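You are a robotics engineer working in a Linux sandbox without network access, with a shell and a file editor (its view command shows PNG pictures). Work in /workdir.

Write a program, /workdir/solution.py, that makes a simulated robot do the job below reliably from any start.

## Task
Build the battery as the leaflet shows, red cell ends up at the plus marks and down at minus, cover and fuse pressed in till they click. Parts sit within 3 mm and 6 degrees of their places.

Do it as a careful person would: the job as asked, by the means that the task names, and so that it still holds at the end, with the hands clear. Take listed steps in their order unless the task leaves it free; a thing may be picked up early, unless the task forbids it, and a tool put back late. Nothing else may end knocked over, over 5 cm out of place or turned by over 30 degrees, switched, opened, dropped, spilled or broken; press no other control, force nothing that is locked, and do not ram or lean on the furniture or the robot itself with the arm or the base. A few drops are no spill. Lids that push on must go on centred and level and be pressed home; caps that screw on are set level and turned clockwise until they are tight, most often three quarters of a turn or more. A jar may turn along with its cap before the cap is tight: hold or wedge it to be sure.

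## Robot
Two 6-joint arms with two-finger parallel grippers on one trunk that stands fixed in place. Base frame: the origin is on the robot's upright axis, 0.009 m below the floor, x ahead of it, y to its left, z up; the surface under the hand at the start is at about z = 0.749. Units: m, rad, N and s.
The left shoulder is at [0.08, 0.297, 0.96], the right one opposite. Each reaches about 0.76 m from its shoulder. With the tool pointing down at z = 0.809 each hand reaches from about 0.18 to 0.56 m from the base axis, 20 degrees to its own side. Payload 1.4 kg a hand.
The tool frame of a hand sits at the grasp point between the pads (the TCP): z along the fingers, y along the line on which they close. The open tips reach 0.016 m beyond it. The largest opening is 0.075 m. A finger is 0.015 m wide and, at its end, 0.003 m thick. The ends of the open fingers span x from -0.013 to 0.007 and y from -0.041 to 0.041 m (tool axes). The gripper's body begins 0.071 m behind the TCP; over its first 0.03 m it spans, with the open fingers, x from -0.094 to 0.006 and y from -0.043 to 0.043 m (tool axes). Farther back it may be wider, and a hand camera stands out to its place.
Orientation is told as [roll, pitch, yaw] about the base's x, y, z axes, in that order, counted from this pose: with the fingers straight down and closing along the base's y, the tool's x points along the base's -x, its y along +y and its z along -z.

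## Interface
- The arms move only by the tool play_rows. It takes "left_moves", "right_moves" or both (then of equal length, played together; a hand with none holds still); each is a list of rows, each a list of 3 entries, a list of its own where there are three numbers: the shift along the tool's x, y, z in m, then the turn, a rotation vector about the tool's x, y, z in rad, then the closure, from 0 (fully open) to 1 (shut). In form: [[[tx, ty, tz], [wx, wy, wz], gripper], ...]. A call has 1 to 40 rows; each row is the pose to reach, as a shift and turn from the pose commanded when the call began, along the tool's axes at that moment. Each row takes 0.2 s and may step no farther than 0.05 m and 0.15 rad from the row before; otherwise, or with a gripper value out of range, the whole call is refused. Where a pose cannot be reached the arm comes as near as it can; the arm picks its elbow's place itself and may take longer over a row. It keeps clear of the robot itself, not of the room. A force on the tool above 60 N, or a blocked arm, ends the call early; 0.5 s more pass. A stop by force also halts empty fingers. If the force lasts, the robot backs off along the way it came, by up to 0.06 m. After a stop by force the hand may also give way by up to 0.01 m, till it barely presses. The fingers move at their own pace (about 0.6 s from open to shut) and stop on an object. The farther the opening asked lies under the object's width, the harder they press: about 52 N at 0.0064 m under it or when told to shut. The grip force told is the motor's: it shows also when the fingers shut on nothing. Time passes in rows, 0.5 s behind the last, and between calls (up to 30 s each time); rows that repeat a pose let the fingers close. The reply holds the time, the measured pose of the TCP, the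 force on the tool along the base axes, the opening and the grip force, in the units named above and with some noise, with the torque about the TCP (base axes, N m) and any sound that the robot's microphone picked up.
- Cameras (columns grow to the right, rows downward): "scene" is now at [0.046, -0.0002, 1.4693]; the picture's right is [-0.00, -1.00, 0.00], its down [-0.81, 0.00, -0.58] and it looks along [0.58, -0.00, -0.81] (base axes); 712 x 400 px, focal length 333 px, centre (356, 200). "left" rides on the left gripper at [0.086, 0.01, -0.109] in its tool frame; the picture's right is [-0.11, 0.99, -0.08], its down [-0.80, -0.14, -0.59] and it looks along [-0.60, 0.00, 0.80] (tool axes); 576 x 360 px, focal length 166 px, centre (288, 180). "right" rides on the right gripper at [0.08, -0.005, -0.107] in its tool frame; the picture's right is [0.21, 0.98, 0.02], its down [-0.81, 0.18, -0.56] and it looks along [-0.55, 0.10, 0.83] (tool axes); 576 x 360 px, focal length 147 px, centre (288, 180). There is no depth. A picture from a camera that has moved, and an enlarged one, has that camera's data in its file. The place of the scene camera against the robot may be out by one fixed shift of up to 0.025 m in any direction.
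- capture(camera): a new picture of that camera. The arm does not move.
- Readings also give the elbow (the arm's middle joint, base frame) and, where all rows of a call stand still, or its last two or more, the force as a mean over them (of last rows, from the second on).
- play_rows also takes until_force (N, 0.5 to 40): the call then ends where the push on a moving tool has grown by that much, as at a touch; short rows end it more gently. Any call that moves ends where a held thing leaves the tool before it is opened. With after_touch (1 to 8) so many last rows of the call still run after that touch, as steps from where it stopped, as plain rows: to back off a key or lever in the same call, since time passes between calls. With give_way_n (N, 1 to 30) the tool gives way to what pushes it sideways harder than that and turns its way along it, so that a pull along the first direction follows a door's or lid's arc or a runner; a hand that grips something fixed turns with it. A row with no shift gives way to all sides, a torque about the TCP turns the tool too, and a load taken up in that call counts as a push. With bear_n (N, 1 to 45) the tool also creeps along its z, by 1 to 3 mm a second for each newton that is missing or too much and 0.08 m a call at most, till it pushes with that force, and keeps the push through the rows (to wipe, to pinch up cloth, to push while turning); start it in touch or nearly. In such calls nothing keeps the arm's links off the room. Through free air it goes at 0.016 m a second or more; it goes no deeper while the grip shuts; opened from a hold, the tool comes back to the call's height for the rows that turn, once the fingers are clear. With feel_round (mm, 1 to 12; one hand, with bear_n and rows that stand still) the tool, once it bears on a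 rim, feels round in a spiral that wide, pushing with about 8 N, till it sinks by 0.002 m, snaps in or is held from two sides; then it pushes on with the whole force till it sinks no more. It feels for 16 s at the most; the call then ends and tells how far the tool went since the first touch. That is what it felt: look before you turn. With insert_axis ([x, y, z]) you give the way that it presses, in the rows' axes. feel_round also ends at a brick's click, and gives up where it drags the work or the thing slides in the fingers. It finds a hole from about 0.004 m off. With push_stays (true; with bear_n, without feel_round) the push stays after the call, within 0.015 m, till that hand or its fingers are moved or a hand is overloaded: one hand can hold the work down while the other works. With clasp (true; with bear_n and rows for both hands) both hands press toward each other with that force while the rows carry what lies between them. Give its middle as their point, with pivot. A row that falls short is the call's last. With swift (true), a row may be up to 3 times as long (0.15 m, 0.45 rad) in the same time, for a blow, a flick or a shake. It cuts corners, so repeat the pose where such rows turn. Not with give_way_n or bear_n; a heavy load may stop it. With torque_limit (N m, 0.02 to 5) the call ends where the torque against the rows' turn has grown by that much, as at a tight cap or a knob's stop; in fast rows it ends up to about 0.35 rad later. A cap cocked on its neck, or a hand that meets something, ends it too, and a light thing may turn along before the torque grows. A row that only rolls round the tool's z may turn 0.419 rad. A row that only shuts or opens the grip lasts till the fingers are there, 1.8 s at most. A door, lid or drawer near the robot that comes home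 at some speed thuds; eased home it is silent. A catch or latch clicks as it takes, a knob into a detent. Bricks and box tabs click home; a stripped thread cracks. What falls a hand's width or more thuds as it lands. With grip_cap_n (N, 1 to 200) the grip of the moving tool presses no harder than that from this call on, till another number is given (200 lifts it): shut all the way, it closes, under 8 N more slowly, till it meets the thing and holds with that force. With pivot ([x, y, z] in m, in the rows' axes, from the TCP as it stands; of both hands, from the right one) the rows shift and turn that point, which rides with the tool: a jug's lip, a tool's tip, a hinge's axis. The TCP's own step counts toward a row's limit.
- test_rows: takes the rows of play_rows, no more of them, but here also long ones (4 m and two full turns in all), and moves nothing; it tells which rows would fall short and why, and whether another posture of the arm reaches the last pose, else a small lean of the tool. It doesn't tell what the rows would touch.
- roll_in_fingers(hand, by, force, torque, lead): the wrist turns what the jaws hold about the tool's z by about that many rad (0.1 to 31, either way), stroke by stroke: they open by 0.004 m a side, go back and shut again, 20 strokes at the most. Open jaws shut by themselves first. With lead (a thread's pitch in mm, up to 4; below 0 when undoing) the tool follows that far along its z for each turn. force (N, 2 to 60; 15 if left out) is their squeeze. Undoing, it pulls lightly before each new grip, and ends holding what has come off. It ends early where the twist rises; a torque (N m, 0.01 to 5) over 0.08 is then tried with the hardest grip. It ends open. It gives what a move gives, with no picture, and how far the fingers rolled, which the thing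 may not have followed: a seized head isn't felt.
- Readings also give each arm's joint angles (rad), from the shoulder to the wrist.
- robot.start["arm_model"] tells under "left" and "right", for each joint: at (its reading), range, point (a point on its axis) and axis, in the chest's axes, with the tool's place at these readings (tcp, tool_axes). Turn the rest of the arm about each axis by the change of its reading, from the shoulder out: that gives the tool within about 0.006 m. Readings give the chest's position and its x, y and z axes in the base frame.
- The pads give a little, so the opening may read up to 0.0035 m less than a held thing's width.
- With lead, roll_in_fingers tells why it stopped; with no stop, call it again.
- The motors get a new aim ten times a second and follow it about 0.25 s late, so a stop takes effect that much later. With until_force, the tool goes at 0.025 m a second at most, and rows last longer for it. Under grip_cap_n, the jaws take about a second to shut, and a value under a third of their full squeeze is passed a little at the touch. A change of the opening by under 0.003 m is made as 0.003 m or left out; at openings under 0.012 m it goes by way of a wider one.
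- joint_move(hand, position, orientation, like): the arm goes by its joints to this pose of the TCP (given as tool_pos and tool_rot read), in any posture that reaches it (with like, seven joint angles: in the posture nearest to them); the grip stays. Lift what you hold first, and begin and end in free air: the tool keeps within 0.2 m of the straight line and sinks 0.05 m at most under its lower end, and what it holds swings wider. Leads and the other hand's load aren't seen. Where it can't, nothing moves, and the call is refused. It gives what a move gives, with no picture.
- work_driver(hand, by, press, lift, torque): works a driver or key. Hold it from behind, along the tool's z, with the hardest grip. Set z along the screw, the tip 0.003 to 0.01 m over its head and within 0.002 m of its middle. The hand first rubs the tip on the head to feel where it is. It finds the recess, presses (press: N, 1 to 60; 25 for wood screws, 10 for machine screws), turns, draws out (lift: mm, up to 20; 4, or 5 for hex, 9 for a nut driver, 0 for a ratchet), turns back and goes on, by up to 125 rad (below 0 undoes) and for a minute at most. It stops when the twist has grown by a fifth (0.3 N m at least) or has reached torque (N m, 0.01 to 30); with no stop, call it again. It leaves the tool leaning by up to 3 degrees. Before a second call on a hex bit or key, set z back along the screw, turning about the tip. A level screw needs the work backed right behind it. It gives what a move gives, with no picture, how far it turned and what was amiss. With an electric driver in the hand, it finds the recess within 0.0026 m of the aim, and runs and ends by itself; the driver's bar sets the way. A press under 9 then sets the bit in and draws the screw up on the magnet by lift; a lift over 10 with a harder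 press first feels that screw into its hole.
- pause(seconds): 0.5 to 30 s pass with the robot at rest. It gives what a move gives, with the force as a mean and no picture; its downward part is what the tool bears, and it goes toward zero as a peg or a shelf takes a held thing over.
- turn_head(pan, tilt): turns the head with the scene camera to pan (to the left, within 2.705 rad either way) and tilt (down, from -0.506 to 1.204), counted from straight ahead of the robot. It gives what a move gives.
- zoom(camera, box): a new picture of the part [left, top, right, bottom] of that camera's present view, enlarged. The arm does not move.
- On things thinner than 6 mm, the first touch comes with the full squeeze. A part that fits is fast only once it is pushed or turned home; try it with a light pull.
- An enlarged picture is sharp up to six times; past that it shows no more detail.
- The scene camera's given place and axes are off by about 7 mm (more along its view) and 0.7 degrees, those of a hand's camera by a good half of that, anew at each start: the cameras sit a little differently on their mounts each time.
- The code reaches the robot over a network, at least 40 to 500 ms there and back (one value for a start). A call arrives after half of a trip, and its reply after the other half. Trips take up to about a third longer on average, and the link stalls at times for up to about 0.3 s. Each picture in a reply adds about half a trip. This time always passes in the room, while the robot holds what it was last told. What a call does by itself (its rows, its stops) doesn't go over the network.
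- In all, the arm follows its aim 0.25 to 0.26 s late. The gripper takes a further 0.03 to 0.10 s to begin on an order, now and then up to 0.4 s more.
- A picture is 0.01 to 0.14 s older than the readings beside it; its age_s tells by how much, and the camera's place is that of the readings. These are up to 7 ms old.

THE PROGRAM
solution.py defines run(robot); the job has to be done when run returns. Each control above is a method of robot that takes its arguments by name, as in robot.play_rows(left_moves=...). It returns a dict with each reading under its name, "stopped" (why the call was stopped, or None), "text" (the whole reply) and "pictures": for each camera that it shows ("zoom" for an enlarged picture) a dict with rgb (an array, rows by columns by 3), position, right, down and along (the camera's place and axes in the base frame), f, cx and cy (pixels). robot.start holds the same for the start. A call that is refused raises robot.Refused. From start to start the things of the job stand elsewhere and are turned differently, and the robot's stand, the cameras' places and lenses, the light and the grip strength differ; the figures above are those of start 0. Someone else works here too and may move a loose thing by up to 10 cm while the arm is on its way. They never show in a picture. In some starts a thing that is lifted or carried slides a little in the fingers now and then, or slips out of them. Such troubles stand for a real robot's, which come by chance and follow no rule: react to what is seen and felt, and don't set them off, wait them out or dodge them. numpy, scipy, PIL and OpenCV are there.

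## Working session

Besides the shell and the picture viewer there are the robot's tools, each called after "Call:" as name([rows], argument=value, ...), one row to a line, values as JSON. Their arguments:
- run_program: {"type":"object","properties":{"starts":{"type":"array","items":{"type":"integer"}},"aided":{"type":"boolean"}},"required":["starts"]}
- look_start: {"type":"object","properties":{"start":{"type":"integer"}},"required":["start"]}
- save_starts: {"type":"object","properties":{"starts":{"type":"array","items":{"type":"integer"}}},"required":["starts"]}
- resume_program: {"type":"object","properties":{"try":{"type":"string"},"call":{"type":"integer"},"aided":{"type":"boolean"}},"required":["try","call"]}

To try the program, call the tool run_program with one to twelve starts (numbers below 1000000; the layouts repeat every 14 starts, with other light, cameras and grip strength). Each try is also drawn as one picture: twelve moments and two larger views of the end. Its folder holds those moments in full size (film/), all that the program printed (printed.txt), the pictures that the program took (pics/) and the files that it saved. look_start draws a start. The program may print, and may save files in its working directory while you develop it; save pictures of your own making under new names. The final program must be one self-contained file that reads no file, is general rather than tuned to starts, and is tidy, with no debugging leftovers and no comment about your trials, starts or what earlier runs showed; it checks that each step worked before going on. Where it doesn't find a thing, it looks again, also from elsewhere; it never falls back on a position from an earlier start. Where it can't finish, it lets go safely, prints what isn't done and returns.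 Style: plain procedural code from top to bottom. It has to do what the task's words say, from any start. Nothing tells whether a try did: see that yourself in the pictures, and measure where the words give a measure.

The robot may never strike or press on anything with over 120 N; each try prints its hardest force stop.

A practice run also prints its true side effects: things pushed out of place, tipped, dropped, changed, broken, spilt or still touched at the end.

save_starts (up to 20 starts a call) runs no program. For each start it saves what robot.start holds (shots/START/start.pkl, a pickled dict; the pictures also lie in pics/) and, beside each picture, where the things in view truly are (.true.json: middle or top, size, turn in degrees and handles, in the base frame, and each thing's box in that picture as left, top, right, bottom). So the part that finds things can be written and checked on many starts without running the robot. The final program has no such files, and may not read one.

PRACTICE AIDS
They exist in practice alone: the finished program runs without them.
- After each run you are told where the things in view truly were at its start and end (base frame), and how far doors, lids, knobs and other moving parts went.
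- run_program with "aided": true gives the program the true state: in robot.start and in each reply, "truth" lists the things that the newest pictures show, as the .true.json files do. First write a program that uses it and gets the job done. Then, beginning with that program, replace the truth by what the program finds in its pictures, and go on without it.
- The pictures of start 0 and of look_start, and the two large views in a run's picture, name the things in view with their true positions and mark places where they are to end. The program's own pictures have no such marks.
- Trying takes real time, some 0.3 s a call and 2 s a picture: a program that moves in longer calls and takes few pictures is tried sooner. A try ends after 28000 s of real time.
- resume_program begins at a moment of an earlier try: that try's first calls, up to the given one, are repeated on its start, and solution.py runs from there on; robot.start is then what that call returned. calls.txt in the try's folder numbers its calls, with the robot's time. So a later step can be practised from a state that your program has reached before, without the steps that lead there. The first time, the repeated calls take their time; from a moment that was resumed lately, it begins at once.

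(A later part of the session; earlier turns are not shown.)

```bash
cd /workdir && cat src/1_geometry.py src/2_motion.py
```

```text
"""Builds the e-bike battery of the leaflet: ten cells, spacer, contact board, cover and fuse.

The kit board is drawn into easy reach by its handles and pushed back at the end. Its printed label
serves to calibrate the cameras and the arms. Every part is measured before it is taken, again in the
fingers, and once more in its place.

Shapes of the kit are given in its own millimetres and scaled by what is measured; all else is in
metres and radians in the base frame. A pose is a pair (position, rotation matrix).
"""
import functools
import itertools

import cv2
import numpy as np
from scipy.optimize import least_squares
from scipy.spatial import ConvexHull
from scipy.spatial.transform import Rotation

# ---------------------------------------------------------------- the robot

SIDE = {"left": 1.0, "right": -1.0}
OTHER = {"left": "right", "right": "left"}
UP = np.array([0.0, 0.0, 1.0])
DOWN = np.diag([-1.0, 1.0, -1.0])
UPPER_ARM, FOREARM, WRIST, CRANK = 0.264, 0.2523, 0.074, 0.2402
WRIST_IN_TOOL = np.array([-0.044, 0.0, -0.1663])
JOINT_LOW = np.array([-2.5, -1.5, 0.6, -1.48, -1.45, -1.98])
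JOINT_HIGH = np.array([2.5, 2.0, 2.9, 1.48, 1.45, 1.98])
JOINT_STIFFNESS = np.array([80.0, 80.0, 80.0, 10.0, 10.0, 10.0])
JOINT_DROOP = np.array([0, 0.0015, 0.0038, 0, 0, 0])
JOINT_GIVE = np.array([0, 0.0006, 0.002, 0.009, 0.016, 0])
FULL_OPENING = 0.075
WORK_HEIGHT = 0.757    # roughly; the hands' cameras measure it
TIP = np.array([0.0, 0.0, 0.017])

ARM = {}    # for each hand: its aim, its readings and its calibration
KIT = {}    # the board's pose and scale, the scene camera, and what is known of the parts


# ---------------------------------------------------------------- geometry

def rx(a):
    c, s = np.cos(a), np.sin(a)
    return np.array([[1, 0, 0], [0, c, -s], [0, s, c]])


def ry(a):
    c, s = np.cos(a), np.sin(a)
    return np.array([[c, 0, s], [0, 1, 0], [-s, 0, c]])


def rz(a):
    c, s = np.cos(a), np.sin(a)
    return np.array([[c, -s, 0], [s, c, 0], [0, 0, 1]])


def turn(vector):
    return cv2.Rodrigues(np.array(vector, float))[0]


def turn_vector(R):
    return Rotation.from_matrix(R).as_rotvec()


def norm(v):
    return float(np.linalg.norm(v))


def unit(v):
    return np.asarray(v, float) / max(norm(v), 1e-12)


def wrap(a, period=2 * np.pi):
    return (a + period / 2) % period - period / 2


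def heading(v):
    return np.arctan2(v[1], v[0])


def compose(a, b):
    return a[0] + a[1] @ b[0], a[1] @ b[1]


def invert(a):
    return -a[1].T @ a[0], a[1].T


def shifted(pose, by):
    return pose[0] + by, pose[1]


def between(a, b, t):
    return a[0] + t * (b[0] - a[0]), a[1] @ turn(t * turn_vector(a[1].T @ b[1]))


def tool_axes(bearing, lean=0.0, roll=0.0):
    """Fingers down, leaning so that they point toward the bearing, and rolled about their own line."""
    return rz(bearing) @ ry(-lean) @ rz(roll) @ DOWN


def shoulder(hand):
    return np.array([0.06, 0.3 * SIDE[hand], 0.96])


def forward(hand, q):
    a, b, c = q[1], q[1] + q[2] - CRANK, q[1] + q[2] + q[3]
    out = 0.02 + UPPER_ARM * np.sin(a) + FOREARM * np.sin(b) + WRIST * np.sin(c)
    up = UPPER_ARM * np.cos(a) + FOREARM * np.cos(b) + WRIST * np.cos(c)
    R = rz(q[0]) @ ry(c) @ rx(q[4]) @ rz(q[5])
    return shoulder(hand) + rz(q[0]) @ [out, 0, up] - R @ WRIST_IN_TOOL, R


def inverse(hand, pose):
    """Joint angles for a pose; beyond the reach they come out with a straight elbow."""
    w = pose[0] + pose[1] @ WRIST_IN_TOOL - shoulder(hand)
    bearing = heading(w)
    M = rz(-bearing) @ pose[1]
    c = np.arctan2(M[0, 2], M[2, 2]) % (2 * np.pi)
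    M = ry(-c) @ M
    out, up = np.hypot(w[0], w[1]) - 0.02 - WRIST * np.sin(c), w[2] - WRIST * np.cos(c)
    bend = np.arccos(np.clip((out ** 2 + up ** 2 - UPPER_ARM ** 2 - FOREARM ** 2) / (2 * UPPER_ARM * FOREARM), -1, 1))
    a = np.arctan2(out, up) - np.arctan2(FOREARM * np.sin(bend), UPPER_ARM + FOREARM * np.cos(bend))
    return np.array([bearing, a, bend + CRANK, c - a - bend - CRANK,
                     np.arctan2(-M[1, 2], M[2, 2]), np.arctan2(-M[0, 1], M[0, 0])])


def joint_margin(q):
    return min((q - JOINT_LOW).min(), (JOINT_HIGH - q).min())


def jacobian(hand, q, point=(0, 0, 0)):
    """Shift of a point given in the tool frame, and turn of the tool, for each joint (6 x 6)."""
    p, R = forward(hand, q)
    columns = []
    for d in np.eye(6) * 1e-5:
        p1, R1 = forward(hand, q + d)
        W = R1 @ R.T
        columns.append(np.r_[p1 - p + (R1 - R) @ point, W[2, 1], W[0, 2], W[1, 0]] / 1e-5)
    return np.array(columns).T


def weight_torques(q):
    c = q[1] + q[2] + q[3]
    hand = 0.5 * (ry(c) @ rx(q[4]))[:, 2]
    pitch = 0.96 * np.sin(c) + hand[0]
    elbow = pitch + 4.9 * np.sin(q[1] + q[2] - CRANK)
    return np.array([0, elbow + 8.2 * np.sin(q[1]), elbow, pitch, -hand[1] * np.cos(c), 0])


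def joint_error(q, errors):
    """How far the links lie from the motors' readings: the errors of the zeros, and the give under weight."""
    return errors[:6] + JOINT_DROOP + JOINT_GIVE * weight_torques(q)


def reading_shift(q, errors):
    """The readings make up for most of the shift that the wrist's zeros cause, though less as the elbow straightens."""
    shift = errors[6:9] + [0.004 + 0.228 * errors[3], 0.16 * errors[4], -0.041 * errors[3]]
    return shift / (1 + (20 * shift @ rz(q[0])[:, 0] / max(q[2] - CRANK, 0.3)) ** 2)


def stooped(hand, pose, way=1):
    """The pose with the tilt of the arm's mount added, or taken off."""
    return compose((0.96 * UP, turn((0.0026 * SIDE[hand] * way, -0.014 * way, 0))), shifted(pose, -0.96 * UP))


def link_pose(hand, q, errors):
    links = inverse(hand, shifted(forward(hand, q), reading_shift(q, errors))) + joint_error(q, errors)
    return stooped(hand, forward(hand, links))


def true_pose(hand, q=None):
    """Where the tool is at these readings of the motors, or at the present ones."""
    arm = ARM[hand]
    return link_pose(hand, (arm["q"] if q is None else q) + arm["local"], arm["errors"])


def motor_angles(hand, pose):
    errors = ARM[hand]["errors"]
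    q = inverse(hand, stooped(hand, pose, -1))
    if q[2] < CRANK + 0.01:
        return q
    pose = forward(hand, q - joint_error(q - errors[:6], errors))
    for _ in range(2):
        q = inverse(hand, shifted(pose, -reading_shift(q, errors)))
    return q - ARM[hand]["local"]


def reachable(hand, pose):
    return joint_margin(motor_angles(hand, pose)) > 0


# ---------------------------------------------------------------- moving

def take_readings(reply):
    KIT["clicks"] += any(sound in str(reply.get("heard")) for sound in ("click", "snap"))
    for hand, arm in ARM.items():
        R = Rotation.from_euler("xyz", reply[hand + "_tool_rot"]).as_matrix() @ DOWN
        arm["q"] = inverse(hand, (np.array(reply[hand + "_tool_pos"]), R))
        arm["width"] = reply[hand + "_width"]
        arm["force"] = np.array(reply[hand + "_wrist_force"])


def set_up(robot):
    KIT.clear()
    KIT.update(scale=0.001, f=robot.start["pictures"]["scene"]["f"], board=(WORK_HEIGHT * UP, np.eye(3)),
               loose=[], built=[], failed=[], clicks=0)
    for hand in SIDE:
        model, picture = robot.start["arm_model"][hand], robot.start["pictures"][hand]
        pose = np.add(model["tcp"], robot.start["chest position"]), Rotation.from_matrix(model["tool_axes"]).as_matrix().T
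        ARM[hand] = {"aim": inverse(hand, pose), "opening": FULL_OPENING, "f": picture["f"],
                     "mount": compose(invert(pose), camera_pose(picture)), "errors": np.zeros(15),
                     "local": np.zeros(6), "moves": np.zeros(6), "tips": [], "sightings": [],
                     "lag": np.array([0.006, 0.003, 0.0175, 0.02, 0.018, 0.0145]),
                     "sag": np.array([0, 0.004, 0.003, 0, 0, 0])}
    take_readings(robot.start)


def joint_lag(hand, q):
    """How far friction keeps each joint behind its aim."""
    return ARM[hand]["lag"] + [0, 0.0027 * abs(weight_torques(q)[1]), 0, 0, 0, 0]


def renew_aims(robot):
    """Gives each arm an absolute aim, from which the relative rows can be counted. Any stop resets both."""
    for hand, arm in ARM.items():
        arm["aim"] = arm["q"]
        for rise in (0.0, 0.01, 0.03):
            p, R = shifted(forward(hand, np.clip(arm["q"], JOINT_LOW - 0.04, JOINT_HIGH + 0.04)), rise * UP)
            try:
                take_readings(robot.joint_move(hand=hand, position=p.tolist(),
                                               orientation=Rotation.from_matrix(R @ DOWN).as_euler("xyz").tolist()))
            except robot.Refused:
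                continue
            arm["aim"] = inverse(hand, (p, R))
            break


def play(robot, aims):
    """Plays a list of joint aims for one or both hands. Tells if they ran to their end."""
    poses = {hand: [forward(hand, ARM[hand]["aim"])] for hand in aims}
    for row in zip(*aims.values()):
        ends = {hand: (poses[hand][-1], forward(hand, np.clip(q, JOINT_LOW - [0, 0, 0.15, 0.045, 0.07, 0.07], JOINT_HIGH + 0.045)))
                for hand, q in zip(aims, row)}
        n = 1 + int(max(max(norm(b[0] - a[0]) / 0.049, norm(turn_vector(a[1].T @ b[1])) / 0.148) for a, b in ends.values()))
        for hand, (a, b) in ends.items():
            poses[hand] += [between(a, b, (i + 1) / n) for i in range(n)]
    for first in range(0, len(next(iter(poses.values()))) - 1, 40):
        moves = {}
        for hand, path in poses.items():
            closure = float(np.clip(1 - ARM[hand]["opening"] / FULL_OPENING, 0, 1))
            part = path[first + 1:first + 41]
            steps = [compose(invert(path[first]), pose) for pose in part]
            moves[hand + "_moves"] = [[p.tolist(), turn_vector(R).tolist(), closure] for p, R in steps]
            ARM[hand]["aim"] = inverse(hand, part[-1])
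        try:
            reply = robot.play_rows(**moves)
            take_readings(reply)
        except robot.Refused as refusal:
            reply = {"stopped": str(refusal) or "refused"}
        if reply["stopped"] or "out of reach" in reply["text"]:
            print("A move was stopped:", reply["stopped"] or "out of reach")
            renew_aims(robot)
            return False
    return True


def lead_friction(hand, path):
    """Aims that make the joints follow the path in spite of their friction, and each joint's last way."""
    arm = ARM[hand]
    path = np.array(path)
    ways, aims = np.zeros_like(path), path.copy()
    for j, least in enumerate((0.0015, 0.004, 0.004, 0.003, 0.003, 0.003)):
        way, mark = 0.0, path[0, j]
        for k in range(1, len(path)):
            if way * (path[k, j] - mark) > 0:
                mark = path[k, j]
            else:
                ahead = path[k:, j] - mark
                far = ahead[np.abs(ahead) > least]
                if len(far) and np.sign(far[0]) != way and np.abs(ahead[:2]).max() > least:
                    way = np.sign(far[0])
                    aims[k, j] = mark + way * max(abs(ahead[0]), min(1.5 * (way * ahead).max(), 3 * least))
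            ways[k, j] = way
    ways[0] = ways[1]
    aims = [q + way * joint_lag(hand, q) - arm["sag"] for q, way in zip([*aims, path[-1]], [*ways, ways[-1]])]
    return aims + aims[-1:], ways[-1]


def glide(robot, routes, speed=0.2, free=True):
    """Takes one or both hands smoothly along lists of motor angles. In free air the friction is learnt."""
    routes = {hand: np.array([ARM[hand]["q"], *route]) for hand, route in routes.items()}
    lengths = {}
    for hand, route in routes.items():
        poses = [forward(hand, q) for q in route]
        lengths[hand] = np.cumsum([0] + [max(norm(b[0] - a[0]), 0.33 * norm(turn_vector(a[1].T @ b[1])), 1e-6)
                                         for a, b in zip(poses, poses[1:])])
    n = 1 + int(max(s[-1] for s in lengths.values()) / (0.2 * speed))
    pace = np.ones(n) if n < 2 else np.r_[0.5, np.ones(n - 1), 0.6, 0.25]
    share = np.r_[0, np.cumsum(pace) / pace.sum()]
    aims, ways, paths = {}, {}, {}
    for hand, route in routes.items():
        paths[hand] = np.array([np.interp(share * lengths[hand][-1], lengths[hand], column) for column in route.T]).T
        aims[hand], ways[hand] = lead_friction(hand, paths[hand])
    if not play(robot, aims):
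        return False
    for hand, path in paths.items():
        arm = ARM[hand]
        ran = free & (np.abs(path[-1] - path[max(0, len(path) - 5)]) > 0.02)
        error = np.clip(arm["q"] - path[-1], -0.012, 0.012) * ran * np.maximum(0.07, 1 / (arm["moves"] + 3))
        arm["lag"] -= error * ways[hand]
        arm["sag"] += error * [0.3, 1, 1, 0.7, 0.3, 0.3]
        arm["moves"] += ran
        print("glide", hand, ((arm["q"] - path[-1]) * 1000).round(), ((forward(hand, arm["q"])[0] - forward(hand, path[-1])[0]) * 1000).round(1), ways[hand], arm["force"], arm["width"])  # DEV
    return True


def straight(hand, poses):
    """Motor angles along straight lines from the present pose through the given ones."""
    route = []
    for a, b in zip([true_pose(hand), *poses], poses):
        n = 1 + int(max(norm(b[0] - a[0]) / 0.02, norm(turn_vector(a[1].T @ b[1])) / 0.15))
        route += [np.clip(motor_angles(hand, between(a, b, (i + 1) / n)), JOINT_LOW, JOINT_HIGH) for i in range(n)]
    return route


def move(robot, hand, *poses, speed=0.1, free=True):
    return glide(robot, {hand: straight(hand, poses)}, speed, free)


def set_opening(robot, hand, opening):
    ARM[hand]["opening"] = opening
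    play(robot, {hand: [ARM[hand]["aim"]] * 3})
    return ARM[hand]["width"]


def rest_pose(hand):
    """Beside the board, with the hand's camera looking over it from under the fingers."""
    return np.array([0.31, 0.44 * SIDE[hand], 0.99]), tool_axes(-0.65 * SIDE[hand], 0.62)


def rest_angles(hand):
    return motor_angles(hand, rest_pose(hand))


def shortfall(hand, goal, points):
    """What points of the tool lack of their places at the goal, and how each joint moves them."""
    p, R = true_pose(hand)
    return goal[0] - p + points @ (goal[1] - R).T, np.array([jacobian(hand, ARM[hand]["q"], point)[:3] for point in points])


def trim(robot, hand, goal, points, tolerance):
    """Turns the wrist till a swing of the shoulder alone would bring the points to the goal. Tells if any turn was needed.

    Small moves of all joints at once are not precise; the wrist's alone are.
    """
    for attempt in range(7):
        miss, J = shortfall(hand, goal, points)
        swing = J[:, :2, 1] / J[:, 2, 1].mean()
        miss = (miss[:, :2] - swing * miss[:, 2].mean()).ravel() / np.sqrt(len(points))
        J = (J[:, :2, 3:] - swing[..., None] * J[:, 2, 3:].mean(0)).reshape(-1, 3) / np.sqrt(len(points))
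        step = np.linalg.solve(J.T @ J + np.diag([1e-4, 1e-4, 2e-4]), J.T @ miss)
        step = np.sign(step) * np.maximum(np.abs(step), 0.0031) * (np.abs(step) * np.linalg.norm(J, axis=0) > 0.5 * tolerance)
        print("trim", hand, round(norm(miss) * 1000, 2), (step * 1000).round(1), (ARM[hand]["q"] * 1000).round(1))  # DEV
        if norm(miss) < tolerance * (1 + 0.1 * attempt) or not step.any():
            break
        if not play(robot, {hand: lead_friction(hand, [ARM[hand]["q"], ARM[hand]["q"] + np.r_[0, 0, 0, step]])[0]}):
            break
    return attempt > 0


def strain(hand, force, point=TIP):
    """How far the joints' aims must lie ahead for the point of the tool to push with this force."""
    return jacobian(hand, inverse(hand, true_pose(hand)), point)[:3].T @ force / JOINT_STIFFNESS


def bear(robot, hand, force, point=TIP, rub=0.0, thrust=0.0):
    """Pushes down with so many newtons; if asked, also along the fingers, and rubbing round with a sideways force."""
    arm = ARM[hand]
    aim = arm["q"] - arm["sag"] + strain(hand, thrust * true_pose(hand)[1][:, 2] - force * UP, point)
    aims = list(np.linspace(arm["aim"], aim, 5)[1:])
    if rub:
        aims += [aim + rub * min(1, (20 - k) / 6) * (strain(hand, rz(k)[:, 0], point) + [0, 0, 0, 0, 0, 0.02 * np.sin(0.6 * k)]) for k in range(21)]
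    return play(robot, {hand: aims})
```

```bash
cd /workdir && cat src/5_shapes.py src/7_plan.py; cat build.sh res.sh brief.sh lg.sh
```

```text
# ---------------------------------------------------------------- shapes

# A part's y runs along the battery and its z points up as it is built in; a cell's z points to its red end.

def prism(x, y, radius, low, high):
    return np.vstack([circle(x, y, z, radius, 12)[:, :3] for z in (low, high)])


def block(x, y, dx, dy, low, high):
    return corners((x - dx, y - dy, low), (x + dx, y + dy, high))


BOARD_THICKNESS, HANDLE_V, HANDLE_TOP = 12.0, 289.0, 36.0
COVER_TOP, SOCKET_TOP = 69.5, 77.5
BOARD = block(0, 0, 140, 300, -BOARD_THICKNESS, 0)
FIXTURES = ([block(0, 0, 23.5, 56.5, 0, BASE_TOP), block(0, 0, 26.5, 59.5, 0, 17.5), block(0, 0, 33, 66, 0, 6),
             block(0, 64, 8, 5, 0, 14), block(-100, -180, 6, 13, 0, 8), BOARD]
            + [block(0, v, 58, 5, HANDLE_TOP - 8, HANDLE_TOP) for v in (-HANDLE_V, HANDLE_V)]
            + [block(u, v, 25, 4, 0, 8) for u in (-20, 70) for v in (-146, -234)]
            + [prism(u, v + 50 * k, 14, 0, 14) for u, v, n in ((-110, 105, 4), (-65, 130, 3), (-20, 105, 3)) for k in range(n)])
SOLIDS = {"cell": [prism(0, 0, 9, -32.2, 32.2)],
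          "spacer": [block(0, 0, 23.5, 56.5, 0, 10.5), prism(0, 33, 2, 10.5, 17.5), prism(0, -33, 2, 10.5, 17.5)],
          "contact board": [block(0, 0, 21, 54, 0, 1.6), block(0, 0, 8, 16, 1.6, 10.6)],
          "cover": [block(0, 0, 26.5, 59.5, 0, COVER_TOP), block(0, 0, 6.15, 13.1, COVER_TOP, SOCKET_TOP)],
          "fuse": [block(0, 0, 2.3, 9.4, 7, 18.9), block(0, 4.8, 0.45, 2.6, 0, 7), block(0, -4.8, 0.45, 2.6, 0, 7)]}
# For each kind: the height of its origin when built in, and how much higher it begins to engage,
# clears all that is built before it, and is in far enough to be let go.
SEATS = {"cell": (36.6, 21.9, 65.0, 17.0), "spacer": (61.5, 8.0, 8.0, 3.5), "contact board": (72.0, 7.0, 7.0, 3.5),
         "cover": (18.0, 54.0, 66.0, 5.0), "fuse": (88.5, 7.0, 7.0, 6.2)}
# Set upright on the catch of its socket, the fuse would topple. Leaning, it has one blade deep in the slot.
FUSE_LEANING = np.array([0, 1.3, 2.2]), rx(0.3)
TEAL, ORANGE, GREEN, BLUE = np.array([[-0.7, 0.7, 0], [0.8, -0.4, -0.4], [-0.5, 1, -0.5], [-0.4, -0.4, 0.8]])
ANY = np.zeros(3)


def outward(outline, eye, middle):
    """Turns the outline's directions so that, seen from the eye, the middle is on its inside."""
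    sign = np.sign((np.cross(outline[:, 3:6], eye - outline[:, :3]) * (outline[:, :3] - middle)).sum(1))
    return np.c_[outline[:, :3], outline[:, 3:6] * sign[:, None], outline[:, 6:]]


def block_outline(solid, eye, step, change, creases=0, bevel=0.0):
    """The block's silhouette, and its inner edges with so many steps from point to point."""
    ends, lines = (solid.min(0) + bevel, solid.max(0) - bevel), []
    facing = eye < ends[0], eye > ends[1]
    for axis, i, j in itertools.product(range(3), (0, 1), (0, 1)):
        a, b = (axis + 1) % 3, (axis + 2) % 3
        points, out = np.array(ends), np.zeros(3)
        points[:, a], points[:, b], out[a], out[b] = ends[i][a], ends[j][b], 2 * i - 1, 2 * j - 1
        across = np.cross(np.eye(3)[axis], eye - points[0])
        if facing[i][a] != facing[j][b]:
            lines.append(line(*(points + bevel * unit(across * (across @ out))), step, change))
        elif creases and facing[i][a]:
            lines.append(line(*(points + bevel * unit(out)), creases * step))
    return outward(np.vstack(lines), eye, solid.mean(0))


def cell_outline(eye):
    near_end, edge = np.sign(eye[2]), np.arccos(9 / max(norm(eye[:2]), 10))
    lines = []
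    for side in (-1, 1):
        x, y, _ = rz(heading(eye) + side * edge) @ [9, 0, 0]
        lines += [line((x, y, -31), (x, y, 24), 3, -TEAL), line((x, y, 25), (x, y, 31.5), 3, TEAL)]
        rim = circle(0, 0, 32.25 * side, 8.75, 24, TEAL * side)
        toward = rim[:, :2] @ eye[:2] > 0
        lines.append(rim[~toward if side == near_end and abs(eye[2]) > 32.5 else toward])
    band = circle(0, 0, 24.5, 9, 24, -TEAL)
    disc = circle(0, 0, 32.5 * near_end, 4.0 if near_end > 0 else 7.2, 16, -TEAL * near_end)
    return np.vstack([outward(np.vstack(lines), eye, np.zeros(3)), outward(disc, eye, (0, 0, 32.5 * near_end)),
                      outward(band[band[:, :2] @ unit(eye[:2]) > 2], eye, (0, 0, -1000))])


def part_outline(part, eye):
    """The edges that the part shows to an eye at this place in its own frame."""
    kind, solids = part["kind"], SOLIDS[part["kind"]]
    if kind == "cell":
        return cell_outline(eye)
    if kind == "spacer":
        return np.vstack([block_outline(solids[0], eye, 4, -ORANGE)]
                         + [circle(u, v, 10.5, 6.15, 10, (1, 0, -0.5)) for u, v in POCKETS])
    if kind == "contact board":
        return np.vstack([block_outline(solids[0], eye, 3, -GREEN), block_outline(solids[1], eye, 3, (0, 1, 0))]
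                         + [rectangle(u, v, 1.7, 3.8, 8.2, 5, GREEN) for u in (-14.6, 14.6) for v in range(-40, 41, 20)])
    if kind == "cover":
        outline = np.vstack([block_outline(solids[0], eye, 4, ANY, 1.5, 1.5), block_outline(solids[1], eye, 2, ANY, 1),
                             rectangle(0, 0, SOCKET_TOP, 2.0, 9.0, 2, BRIGHTER)])
        on_ledge = np.abs(within(KIT["board"], at(part["pose"], outline[:, :3])) - SEATS[kind][0] * UP) < (30, 63, 4)
        return outline[~on_ledge.all(1)]
    metal = (-1, 0, 0.5) if 0 < within(KIT["board"], part["pose"][0])[2] < 5 else ANY
    return np.vstack([block_outline(solids[0], eye, 1.5, -BLUE)] + [block_outline(s, eye, 1.5, metal) for s in solids[1:]])


def solids_of(parts):
    return [at(part["pose"], solid) for part in parts for solid in SOLIDS[part["kind"]]]


def fixtures(sunk=0.0):
    return [at(KIT["board"], solid - sunk * UP) for solid in FIXTURES]


def others(part):
    return [other for other in KIT["loose"] + KIT["built"] if other is not part]


def built(kind):
    return [part for part in KIT["built"] if part["kind"] == kind]


def finger(side, opening, sections):
    return np.array([(x, side * (opening / 2 + y), z) for z, low, high, thick in sections for x in (low, high) for y in (0, thick)])


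def gripper_solids(hand, opening):
    """The fingers, the body and the camera, in the tool's frame."""
    sections = [(TIP[2], -0.0065, 0.006, 0.003), (-0.012, -0.034, 0.007, 0.008), (-0.055, -0.095, 0.008, 0.024), (-0.075, -0.095, 0.008, 0.026)]
    camera, axes = ARM[hand]["mount"]
    return ([finger(side, opening, piece) for piece in (sections[:2], sections[1:]) for side in (-1, 1)]
            + [corners((-0.095, -0.046, -0.18), (0.008, 0.046, -0.064)), camera + corners((-0.013, -0.013, -0.025), (0.013, 0.013, 0)) @ axes.T])


def hand_solids(hand, pose):
    return [pose[0] + solid @ pose[1].T for solid in gripper_solids(hand, ARM[hand]["width"])]


def arm_solids(hand, camera):
    """What of this arm can stand in the way of that camera."""
    q, solids = ARM[hand]["q"], hand_solids(hand, true_pose(hand))
    if camera == hand:
        return solids[:-1]
    joint = shoulder(hand)
    for length, angle in ((UPPER_ARM, q[1]), (FOREARM, q[1] + q[2] - CRANK), (WRIST, q[1:4].sum())):
        axes = rz(q[0]) @ ry(angle)
        solids.append(joint + corners((-0.045, -0.045, -0.04), (0.045, 0.045, length + 0.04)) @ axes.T)
        joint = joint + length * axes[:, 2]
    return solids


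def hidden(eye, points, solids, behind=False):
    """Which points have one of the convex solids between them and the eye, or also behind them."""
    rays = eye - points
    rays /= np.linalg.norm(rays, axis=1, keepdims=True)
    out = np.zeros(len(points), bool)
    for solid in solids:
        if np.linalg.norm(np.cross(solid.mean(0) - points, rays), axis=1).min() > norm(np.ptp(solid, axis=0)) * 0.7:
            continue
        hull = ConvexHull(solid)
        planes, bevel = hull.equations, max(2e-4, 0.008 * np.cbrt(hull.volume))
        rate = rays @ planes[:, :3].T + 1e-12
        t = -(points @ planes[:, :3].T + planes[:, 3] + bevel) / rate
        enter, leave = np.where(rate < 0, t, -1).max(1), np.where(rate > 0, t, 9).min(1)
        out |= (leave > enter) & (behind | (leave > 0)) & (enter < np.linalg.norm(eye - points, axis=1))
    return out


def middle_of(part):
    return at(part["pose"], SOLIDS[part["kind"]][0].mean(0))


def on_board(points):
    return np.all(np.abs(within(KIT["board"], points)[..., :2]) < (140, 300), axis=-1)


def over_battery(points, margin=0):
    return np.all(np.abs(within(KIT["board"], points)[..., :2]) < (26 + margin, 59 + margin), axis=-1)


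def floor_height(points, in_pocket=False):
    """The height of the battery, the board or the table under these points."""
    battery = BASE_TOP - in_pocket * SEATS["cell"][1]
    for part in KIT["built"][len(POCKETS) - 1:]:
        battery = SEATS[part["kind"]][0] + SOLIDS[part["kind"]][0][:, 2].max()
    return KIT["board"][0][2] + KIT["scale"] * (battery * over_battery(points) - BOARD_THICKNESS * ~on_board(points))


# ---------------------------------------------------------------- planning

MAP_CORNER, MAP_SIZE = np.array([0.0, -0.75]), (900, 1500)
CLEARANCES = ((1, np.inf), (2, 8.0), (4, 2.5), (7, 0.8), (12, 0.2))    # what it costs to come nearer than so many mm
TRUNK = [corners((-0.1, -0.6, 0.0), (0.165, 0.6, 0.88)), corners((-0.1, -0.4, 0.0), (0.135, 0.4, 0.99))]
SPARE_SPOTS = [(75, 185), (75, 130), (88, 60), (88, 0), (88, -60), (-90, -115), (-60, -110), (-95, -240),
               (-100, -92), (-103, -30), (-120, 60)]


def map_cells(points):
    return np.clip(np.round((points[:, :2] - MAP_CORNER) * 1000).astype(np.int32), 0, np.subtract(MAP_SIZE, 1))


def height_maps(parts):
    """The heights of all that is in the way, on a millimetre grid, widened by each of the clearances."""
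    heights = np.full(MAP_SIZE, KIT["board"][0][2] - KIT["scale"] * BOARD_THICKNESS, np.float32)
    leaflet = at(KIT["home"], block(230, 0, 70, 200, 0, 300))
    for solid in sorted(fixtures() + solids_of(parts) + [leaflet] + TRUNK, key=lambda solid: solid[:, 2].max()):
        cv2.fillConvexPoly(heights, cv2.convexHull(map_cells(solid)[:, ::-1].astype(np.int32)), solid[:, 2].max())
    return [cv2.dilate(heights, cv2.getStructuringElement(cv2.MORPH_ELLIPSE, (2 * r + 1,) * 2)) for r, _ in CLEARANCES]


def crowding(maps, pose, cloud):
    """What it costs to have these points, given in the frame of the pose, so near to other things."""
    points = pose[0] + cloud @ pose[1].T
    (i, j), z, worst = map_cells(points).T, points[:, 2] + 0.001, 0.0
    for heights, (_, cost) in zip(maps[::-1], CLEARANCES[::-1]):
        under = heights[i, j] > z
        if not under.any():
            break
        i, j, z, worst = i[under], j[under], z[under], cost
    return worst


def skin(solid, step):
    """Points all over a convex solid."""
    points = [solid]
    for a, b, c in solid[ConvexHull(solid).simplices]:
        n = 1 + int(max(norm(b - a), norm(c - a), norm(c - b)) / step)
        i, j = np.triu_indices(n + 1)
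        points.append(a + np.outer(i / n, b - a) + np.outer(1 - j / n, c - a))
    points = np.vstack(points)
    return points[np.unique(np.round(points / step), axis=0, return_index=True)[1]]


@functools.lru_cache(maxsize=None)
def gripper_cloud(hand, opening):
    """Points on the gripper, in the tool's frame, at an opening in whole millimetres."""
    solids = gripper_solids(hand, opening / 1000)
    return np.vstack([skin(s, 0.002) for s in solids[:2]] + [skin(s, 0.007) for s in solids[2:4]]
                     + [skin(s + 0.003 * np.sign(s - s.mean(0)), 0.011) for s in solids[4:]])


def part_cloud(kind):
    return np.vstack([skin(solid, 5.0) for solid in SOLIDS[kind]]) * KIT["scale"]


def grasp(point, axes, pad, width, cost=0.0, spare=14):
    """A grasp in the part's frame, with the given point of the pads (tool frame, m) at the part's point (mm)."""
    width = width * KIT["scale"]
    return {"pose": (np.multiply(point, KIT["scale"]) - axes @ pad, axes), "width": width, "cost": cost,
            "opening": round(min(1000 * width + spare, 1000 * FULL_OPENING))}


def mid_pad(depth):
    """The middle of the pads, so many millimetres from their ends."""
    return TIP + np.array([0, 0, -depth]) / 1000


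def pad_corner(axes, way):
    """The end of the pads that reaches farthest that way."""
    return TIP + np.array([6.2 * np.clip(6 * axes[:, 0] @ way, -1, 1), 0, 0]) / 1000


def leaning(bearing, degrees):
    return [tool_axes(bearing, np.radians(lean)) for lean in degrees]


def grasps_of(kind):
    upright, across = (-20, -10, 0, 10, 20, 30, 40), np.pi / 2
    if kind == "cell":
        return ([grasp(end @ [0, 0, 32.5 - down], end @ R, mid_pad(depth), 18, cost)
                 for end in (FLAT, UPSIDE_DOWN) for down, depth, cost in ((7, 5.5, 0.6), (12, 9, 0.0))
                 for R in leaning(0, (-50, -44, -15, 0, 10, 20, 30, 40, 52, 58))]
                + [grasp((0, 0, 0), R, mid_pad(6), 18) for R in leaning(0, (-120, -90, -60, 60, 90, 120))])
    if kind == "spacer":
        return [grasp((0, v, 7), R, mid_pad(4.5), 47, abs(v) / 30) for v in (0, -22, 22, -42, 42) for R in leaning(across, upright)]
    if kind == "contact board":
        return [grasp(4 * R[:, 2] * [1, 1, 0] + [0, 0, 2.6], R, pad_corner(R, -UP), width)
                for bearing, width in ((0, 32), (across, 16)) for R in leaning(bearing, upright)]
    if kind == "cover":
        return ([grasp((0, 0, COVER_TOP - 14), R, mid_pad(9), 53, 0, 16) for R in leaning(across, upright)]
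                + [grasp((0, v, COVER_TOP - 14), R, mid_pad(9), 53, 3, 16) for v in (-44, 44) for R in leaning(across, (-45, 0, 25, 50))]
                + [grasp(4 * R[:, 2] * [1, 1, 0] + [0, 0, COVER_TOP + 1.0], R, pad_corner(R, -UP), 26.2, 1.5)
                   for R in leaning(0, (-41, -36, 0, 15, 30, 45, 52, 58, 70, 80, 89))]
                + [grasp((-21, 0, COVER_TOP / 2), ON_SIDE.T @ R, mid_pad(7), COVER_TOP, 4, 10)
                   for bearing in (-across, across) for R in leaning(bearing, upright)])
    flat = (56, 60, 75, 90, 105, 120, 130, 138, -42, -50, -60, -75, -90, -105, -120, -124)
    return ([grasp((2.4 * np.sign(R[0, 2]), 0, np.interp(R[2, 2], (-0.5, 0, 0.75), (17.3, 13, 9.6))), R,
                   pad_corner(R, (np.sign(R[0, 2]), 0, 0)), 18.8, 0, 12) for R in leaning(0, flat)]
            + [grasp((2.4, 0, 9.45), ON_SIDE.T @ R, pad_corner(R, -UP), 18.9, 3, 12)
               for bearing in (-across, across) for R in leaning(bearing, (-10, 0, 10))]
            + [grasp((0, 0, 14), R, mid_pad(4), 18.8, 0, 12) for R in leaning(0, (-15, 0, 15, 30, 160, 180, 200))]
            + [grasp((0, 0, 6), R, pad_corner(R, UP), 15.1, 2, 12) for R in leaning(0, (146, 160, 180, 200, 215, 228, 234))]
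            + [grasp((0, 0, 14), R, mid_pad(3), 4.6, 6) for R in leaning(across, (-142, -40, 0, 55, 128))])


def twins(kind, pose):
    """The poses in which the part looks the same as in this one."""
    n = 24 if kind == "cell" else 2
    return [(pose[0], pose[1] @ rz(2 * np.pi * k / n)) for k in range(n)]


def backed(pose, distance=0.012, rise=0.0):
    """The tool drawn back along its fingers, and raised."""
    return pose[0] - distance * pose[1][:, 2] + rise * UP, pose[1]


def pose_cost(maps, hand, pose, opening, rise=0.025):
    """How awkward it is to bring the tool to this pose; infinite where it can't be done."""
    if pose[1][2, 2] > -0.45:
        return np.inf
    q = motor_angles(hand, pose)
    margin = joint_margin(q)
    if margin > 0.02:
        margin = min(margin, joint_margin(motor_angles(hand, shifted(pose, rise * UP))))
    if margin <= 0.02:
        return np.inf
    cloud = gripper_cloud(hand, opening)
    cost = crowding(maps, pose, cloud)
    if cost < np.inf:
        cost = max(cost, crowding(maps, backed(pose), cloud))
    return cost + 0.05 / margin + 3 * (1 + pose[1][2, 2]) + 0.3 * (q[4] ** 2 + q[5] ** 2)


def stand(maps, kind, pose, drops, rise=0.025):
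    """For each hand and grasp, the best way to hold the part in this pose: (cost, twin, height of letting go)."""
    table = {}
    for hand, (k, hold) in itertools.product(SIDE, enumerate(grasps_of(kind))):
        ways = []
        for twin in twins(kind, pose):
            tool = compose(twin, hold["pose"])
            if abs(tool[1][2, 1]) < 0.35 and tool[1][2, 2] < -0.45 and joint_margin(inverse(hand, tool)) > -0.1:
                ways += [(pose_cost(maps, hand, shifted(tool, drop * UP), hold["opening"], rise - drop) + price, twin, drop)
                         for drop, price in drops]
        best = min(ways, key=lambda way: way[0], default=(np.inf,))
        if best[0] < np.inf:
            table[hand, k] = (best[0] + hold["cost"] / 2 + 0.5 * KIT["failed"].count((kind, hand, k)), *best[1:])
    return table


def spare_poses(maps, part):
    """Free places on the board, in sight of the head, where the part can be put down to be taken afresh."""
    kind, cloud, poses = part["kind"], part_cloud(part["kind"]), []
    middle = SOLIDS[kind][0].mean(0)
    faces = {"cell": [FLAT, UPSIDE_DOWN, ON_SIDE], "cover": [FLAT, ON_SIDE], "fuse": [ON_SIDE, UPSIDE_DOWN]}.get(kind, [FLAT])
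    unseen = hidden(KIT["camera"][0], at(KIT["board"], [(u - 20, v, 0) for u, v in SPARE_SPOTS]), solids_of(others(part)))
    for (u, v), face in itertools.product(np.array(SPARE_SPOTS)[~unseen], faces):
        for angle in np.radians(np.arange(0, 360 if face is ON_SIDE else 30 if kind == "cell" else 180, 45 if kind == "cell" else 30)):
            R = KIT["board"][1] @ rz(angle) @ face
            pose = at((at(KIT["board"], (u, v, resting_height(kind, face))), R), -middle), R
            if crowding(maps, pose, cloud) < 0.5:
                poses.append(pose)
    return poses


def best_link(a, b):
    """The cheapest hand and grasp that serve in both tables: (cost, key)."""
    return min(((a[key][0] + b[key][0], key) for key in a if key in b), default=(np.inf, None))


def plan_move(part, goal, regrasp):
    """The first pick and place on the cheapest way to the goal's table, or, with no goal, to a free place."""
    kind, maps = part["kind"], height_maps(others(part))
    tables = [stand(maps, kind, part["pose"], [(0, 0)]), goal or {}]
    if regrasp:
        drops = [(0, 0), (0.007, 3)] if kind == "fuse" else [(0, 0)]
        tables += [stand(maps, kind, pose, drops) for pose in spare_poses(maps, part)]
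    best, open_ends = {0: (0.0, None, None)}, [0]
    while open_ends:
        i = min(open_ends, key=lambda n: best[n][0])
        open_ends.remove(i)
        if i == 1 or (i and goal is None):
            cost, j, (hand, k) = best[i]
            return {"cost": cost, "part": part, "hand": hand, "number": k, "grasp": grasps_of(kind)[k], "from": tables[0][hand, k][1],
                    "to": tables[j][hand, k][1], "drop": tables[j][hand, k][2], "last": j == 1}
        picks = {key: way for key, way in tables[i].items() if not way[2]}
        for j in range(1, len(tables)):
            cost, key = best_link(picks, tables[j])
            if best[i][0] + cost + 2 < best.get(j, (np.inf,))[0]:
                best[j] = (best[i][0] + cost + 2, *(best[i][1:] if i else (j, key)))
                open_ends += [j] * (j not in open_ends)
    return None


#!/bin/bash
# build.sh [extra files]: dev build with logger;  build.sh final: clean build
cd /workdir
cat src/*.py > dev/sol.py
if [ "$1" = final ]; then grep -v '# DEV$' dev/sol.py > solution.py; else cat dev/sol.py "$@" dev/logger.py > solution.py; fi
python3 -m py_compile solution.py
#!/bin/bash
# res.sh RUN CALL 'python statements'
cat > /workdir/dev/resume.py <<F

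def run(robot):
    dev_load('/workdir/runs/$1/state$(printf %03d $2).pkl')
    $3
F
/workdir/build.sh /workdir/dev/resume.py
#!/bin/bash
# brief.sh RUN : notable lines of a run
for r in "$@"; do for d in /workdir/runs/$r*; do echo "== $d $(tail -1 $d/log.txt | cut -c1-200)"
grep -v "glide\|trim\|slid\|STATE\|guesses\|sight\|board 0\|entering\|gripped 0\|at grasp\|press [0-9]\|lowered 2\|let go True\|\] fit\|found\|calibrated" $d/log.txt | sed 's/  */ /g' | awk '/PLAN cell.*True/{p=$0;next} /SEATED cell/{n++; p=""; next} {if(p)print p; p=""; print}' | cut -c1-130; done; done
#!/bin/bash
# lg.sh RUN from to [exclude regex]
awk -F'[][]' -v a=$2 -v b=$3 '$2>=a && $2<=b' /workdir/runs/$1/log.txt | grep -v "${4:-glide\|trim}" | sed 's/  */ /g' | cut -c1-170
```

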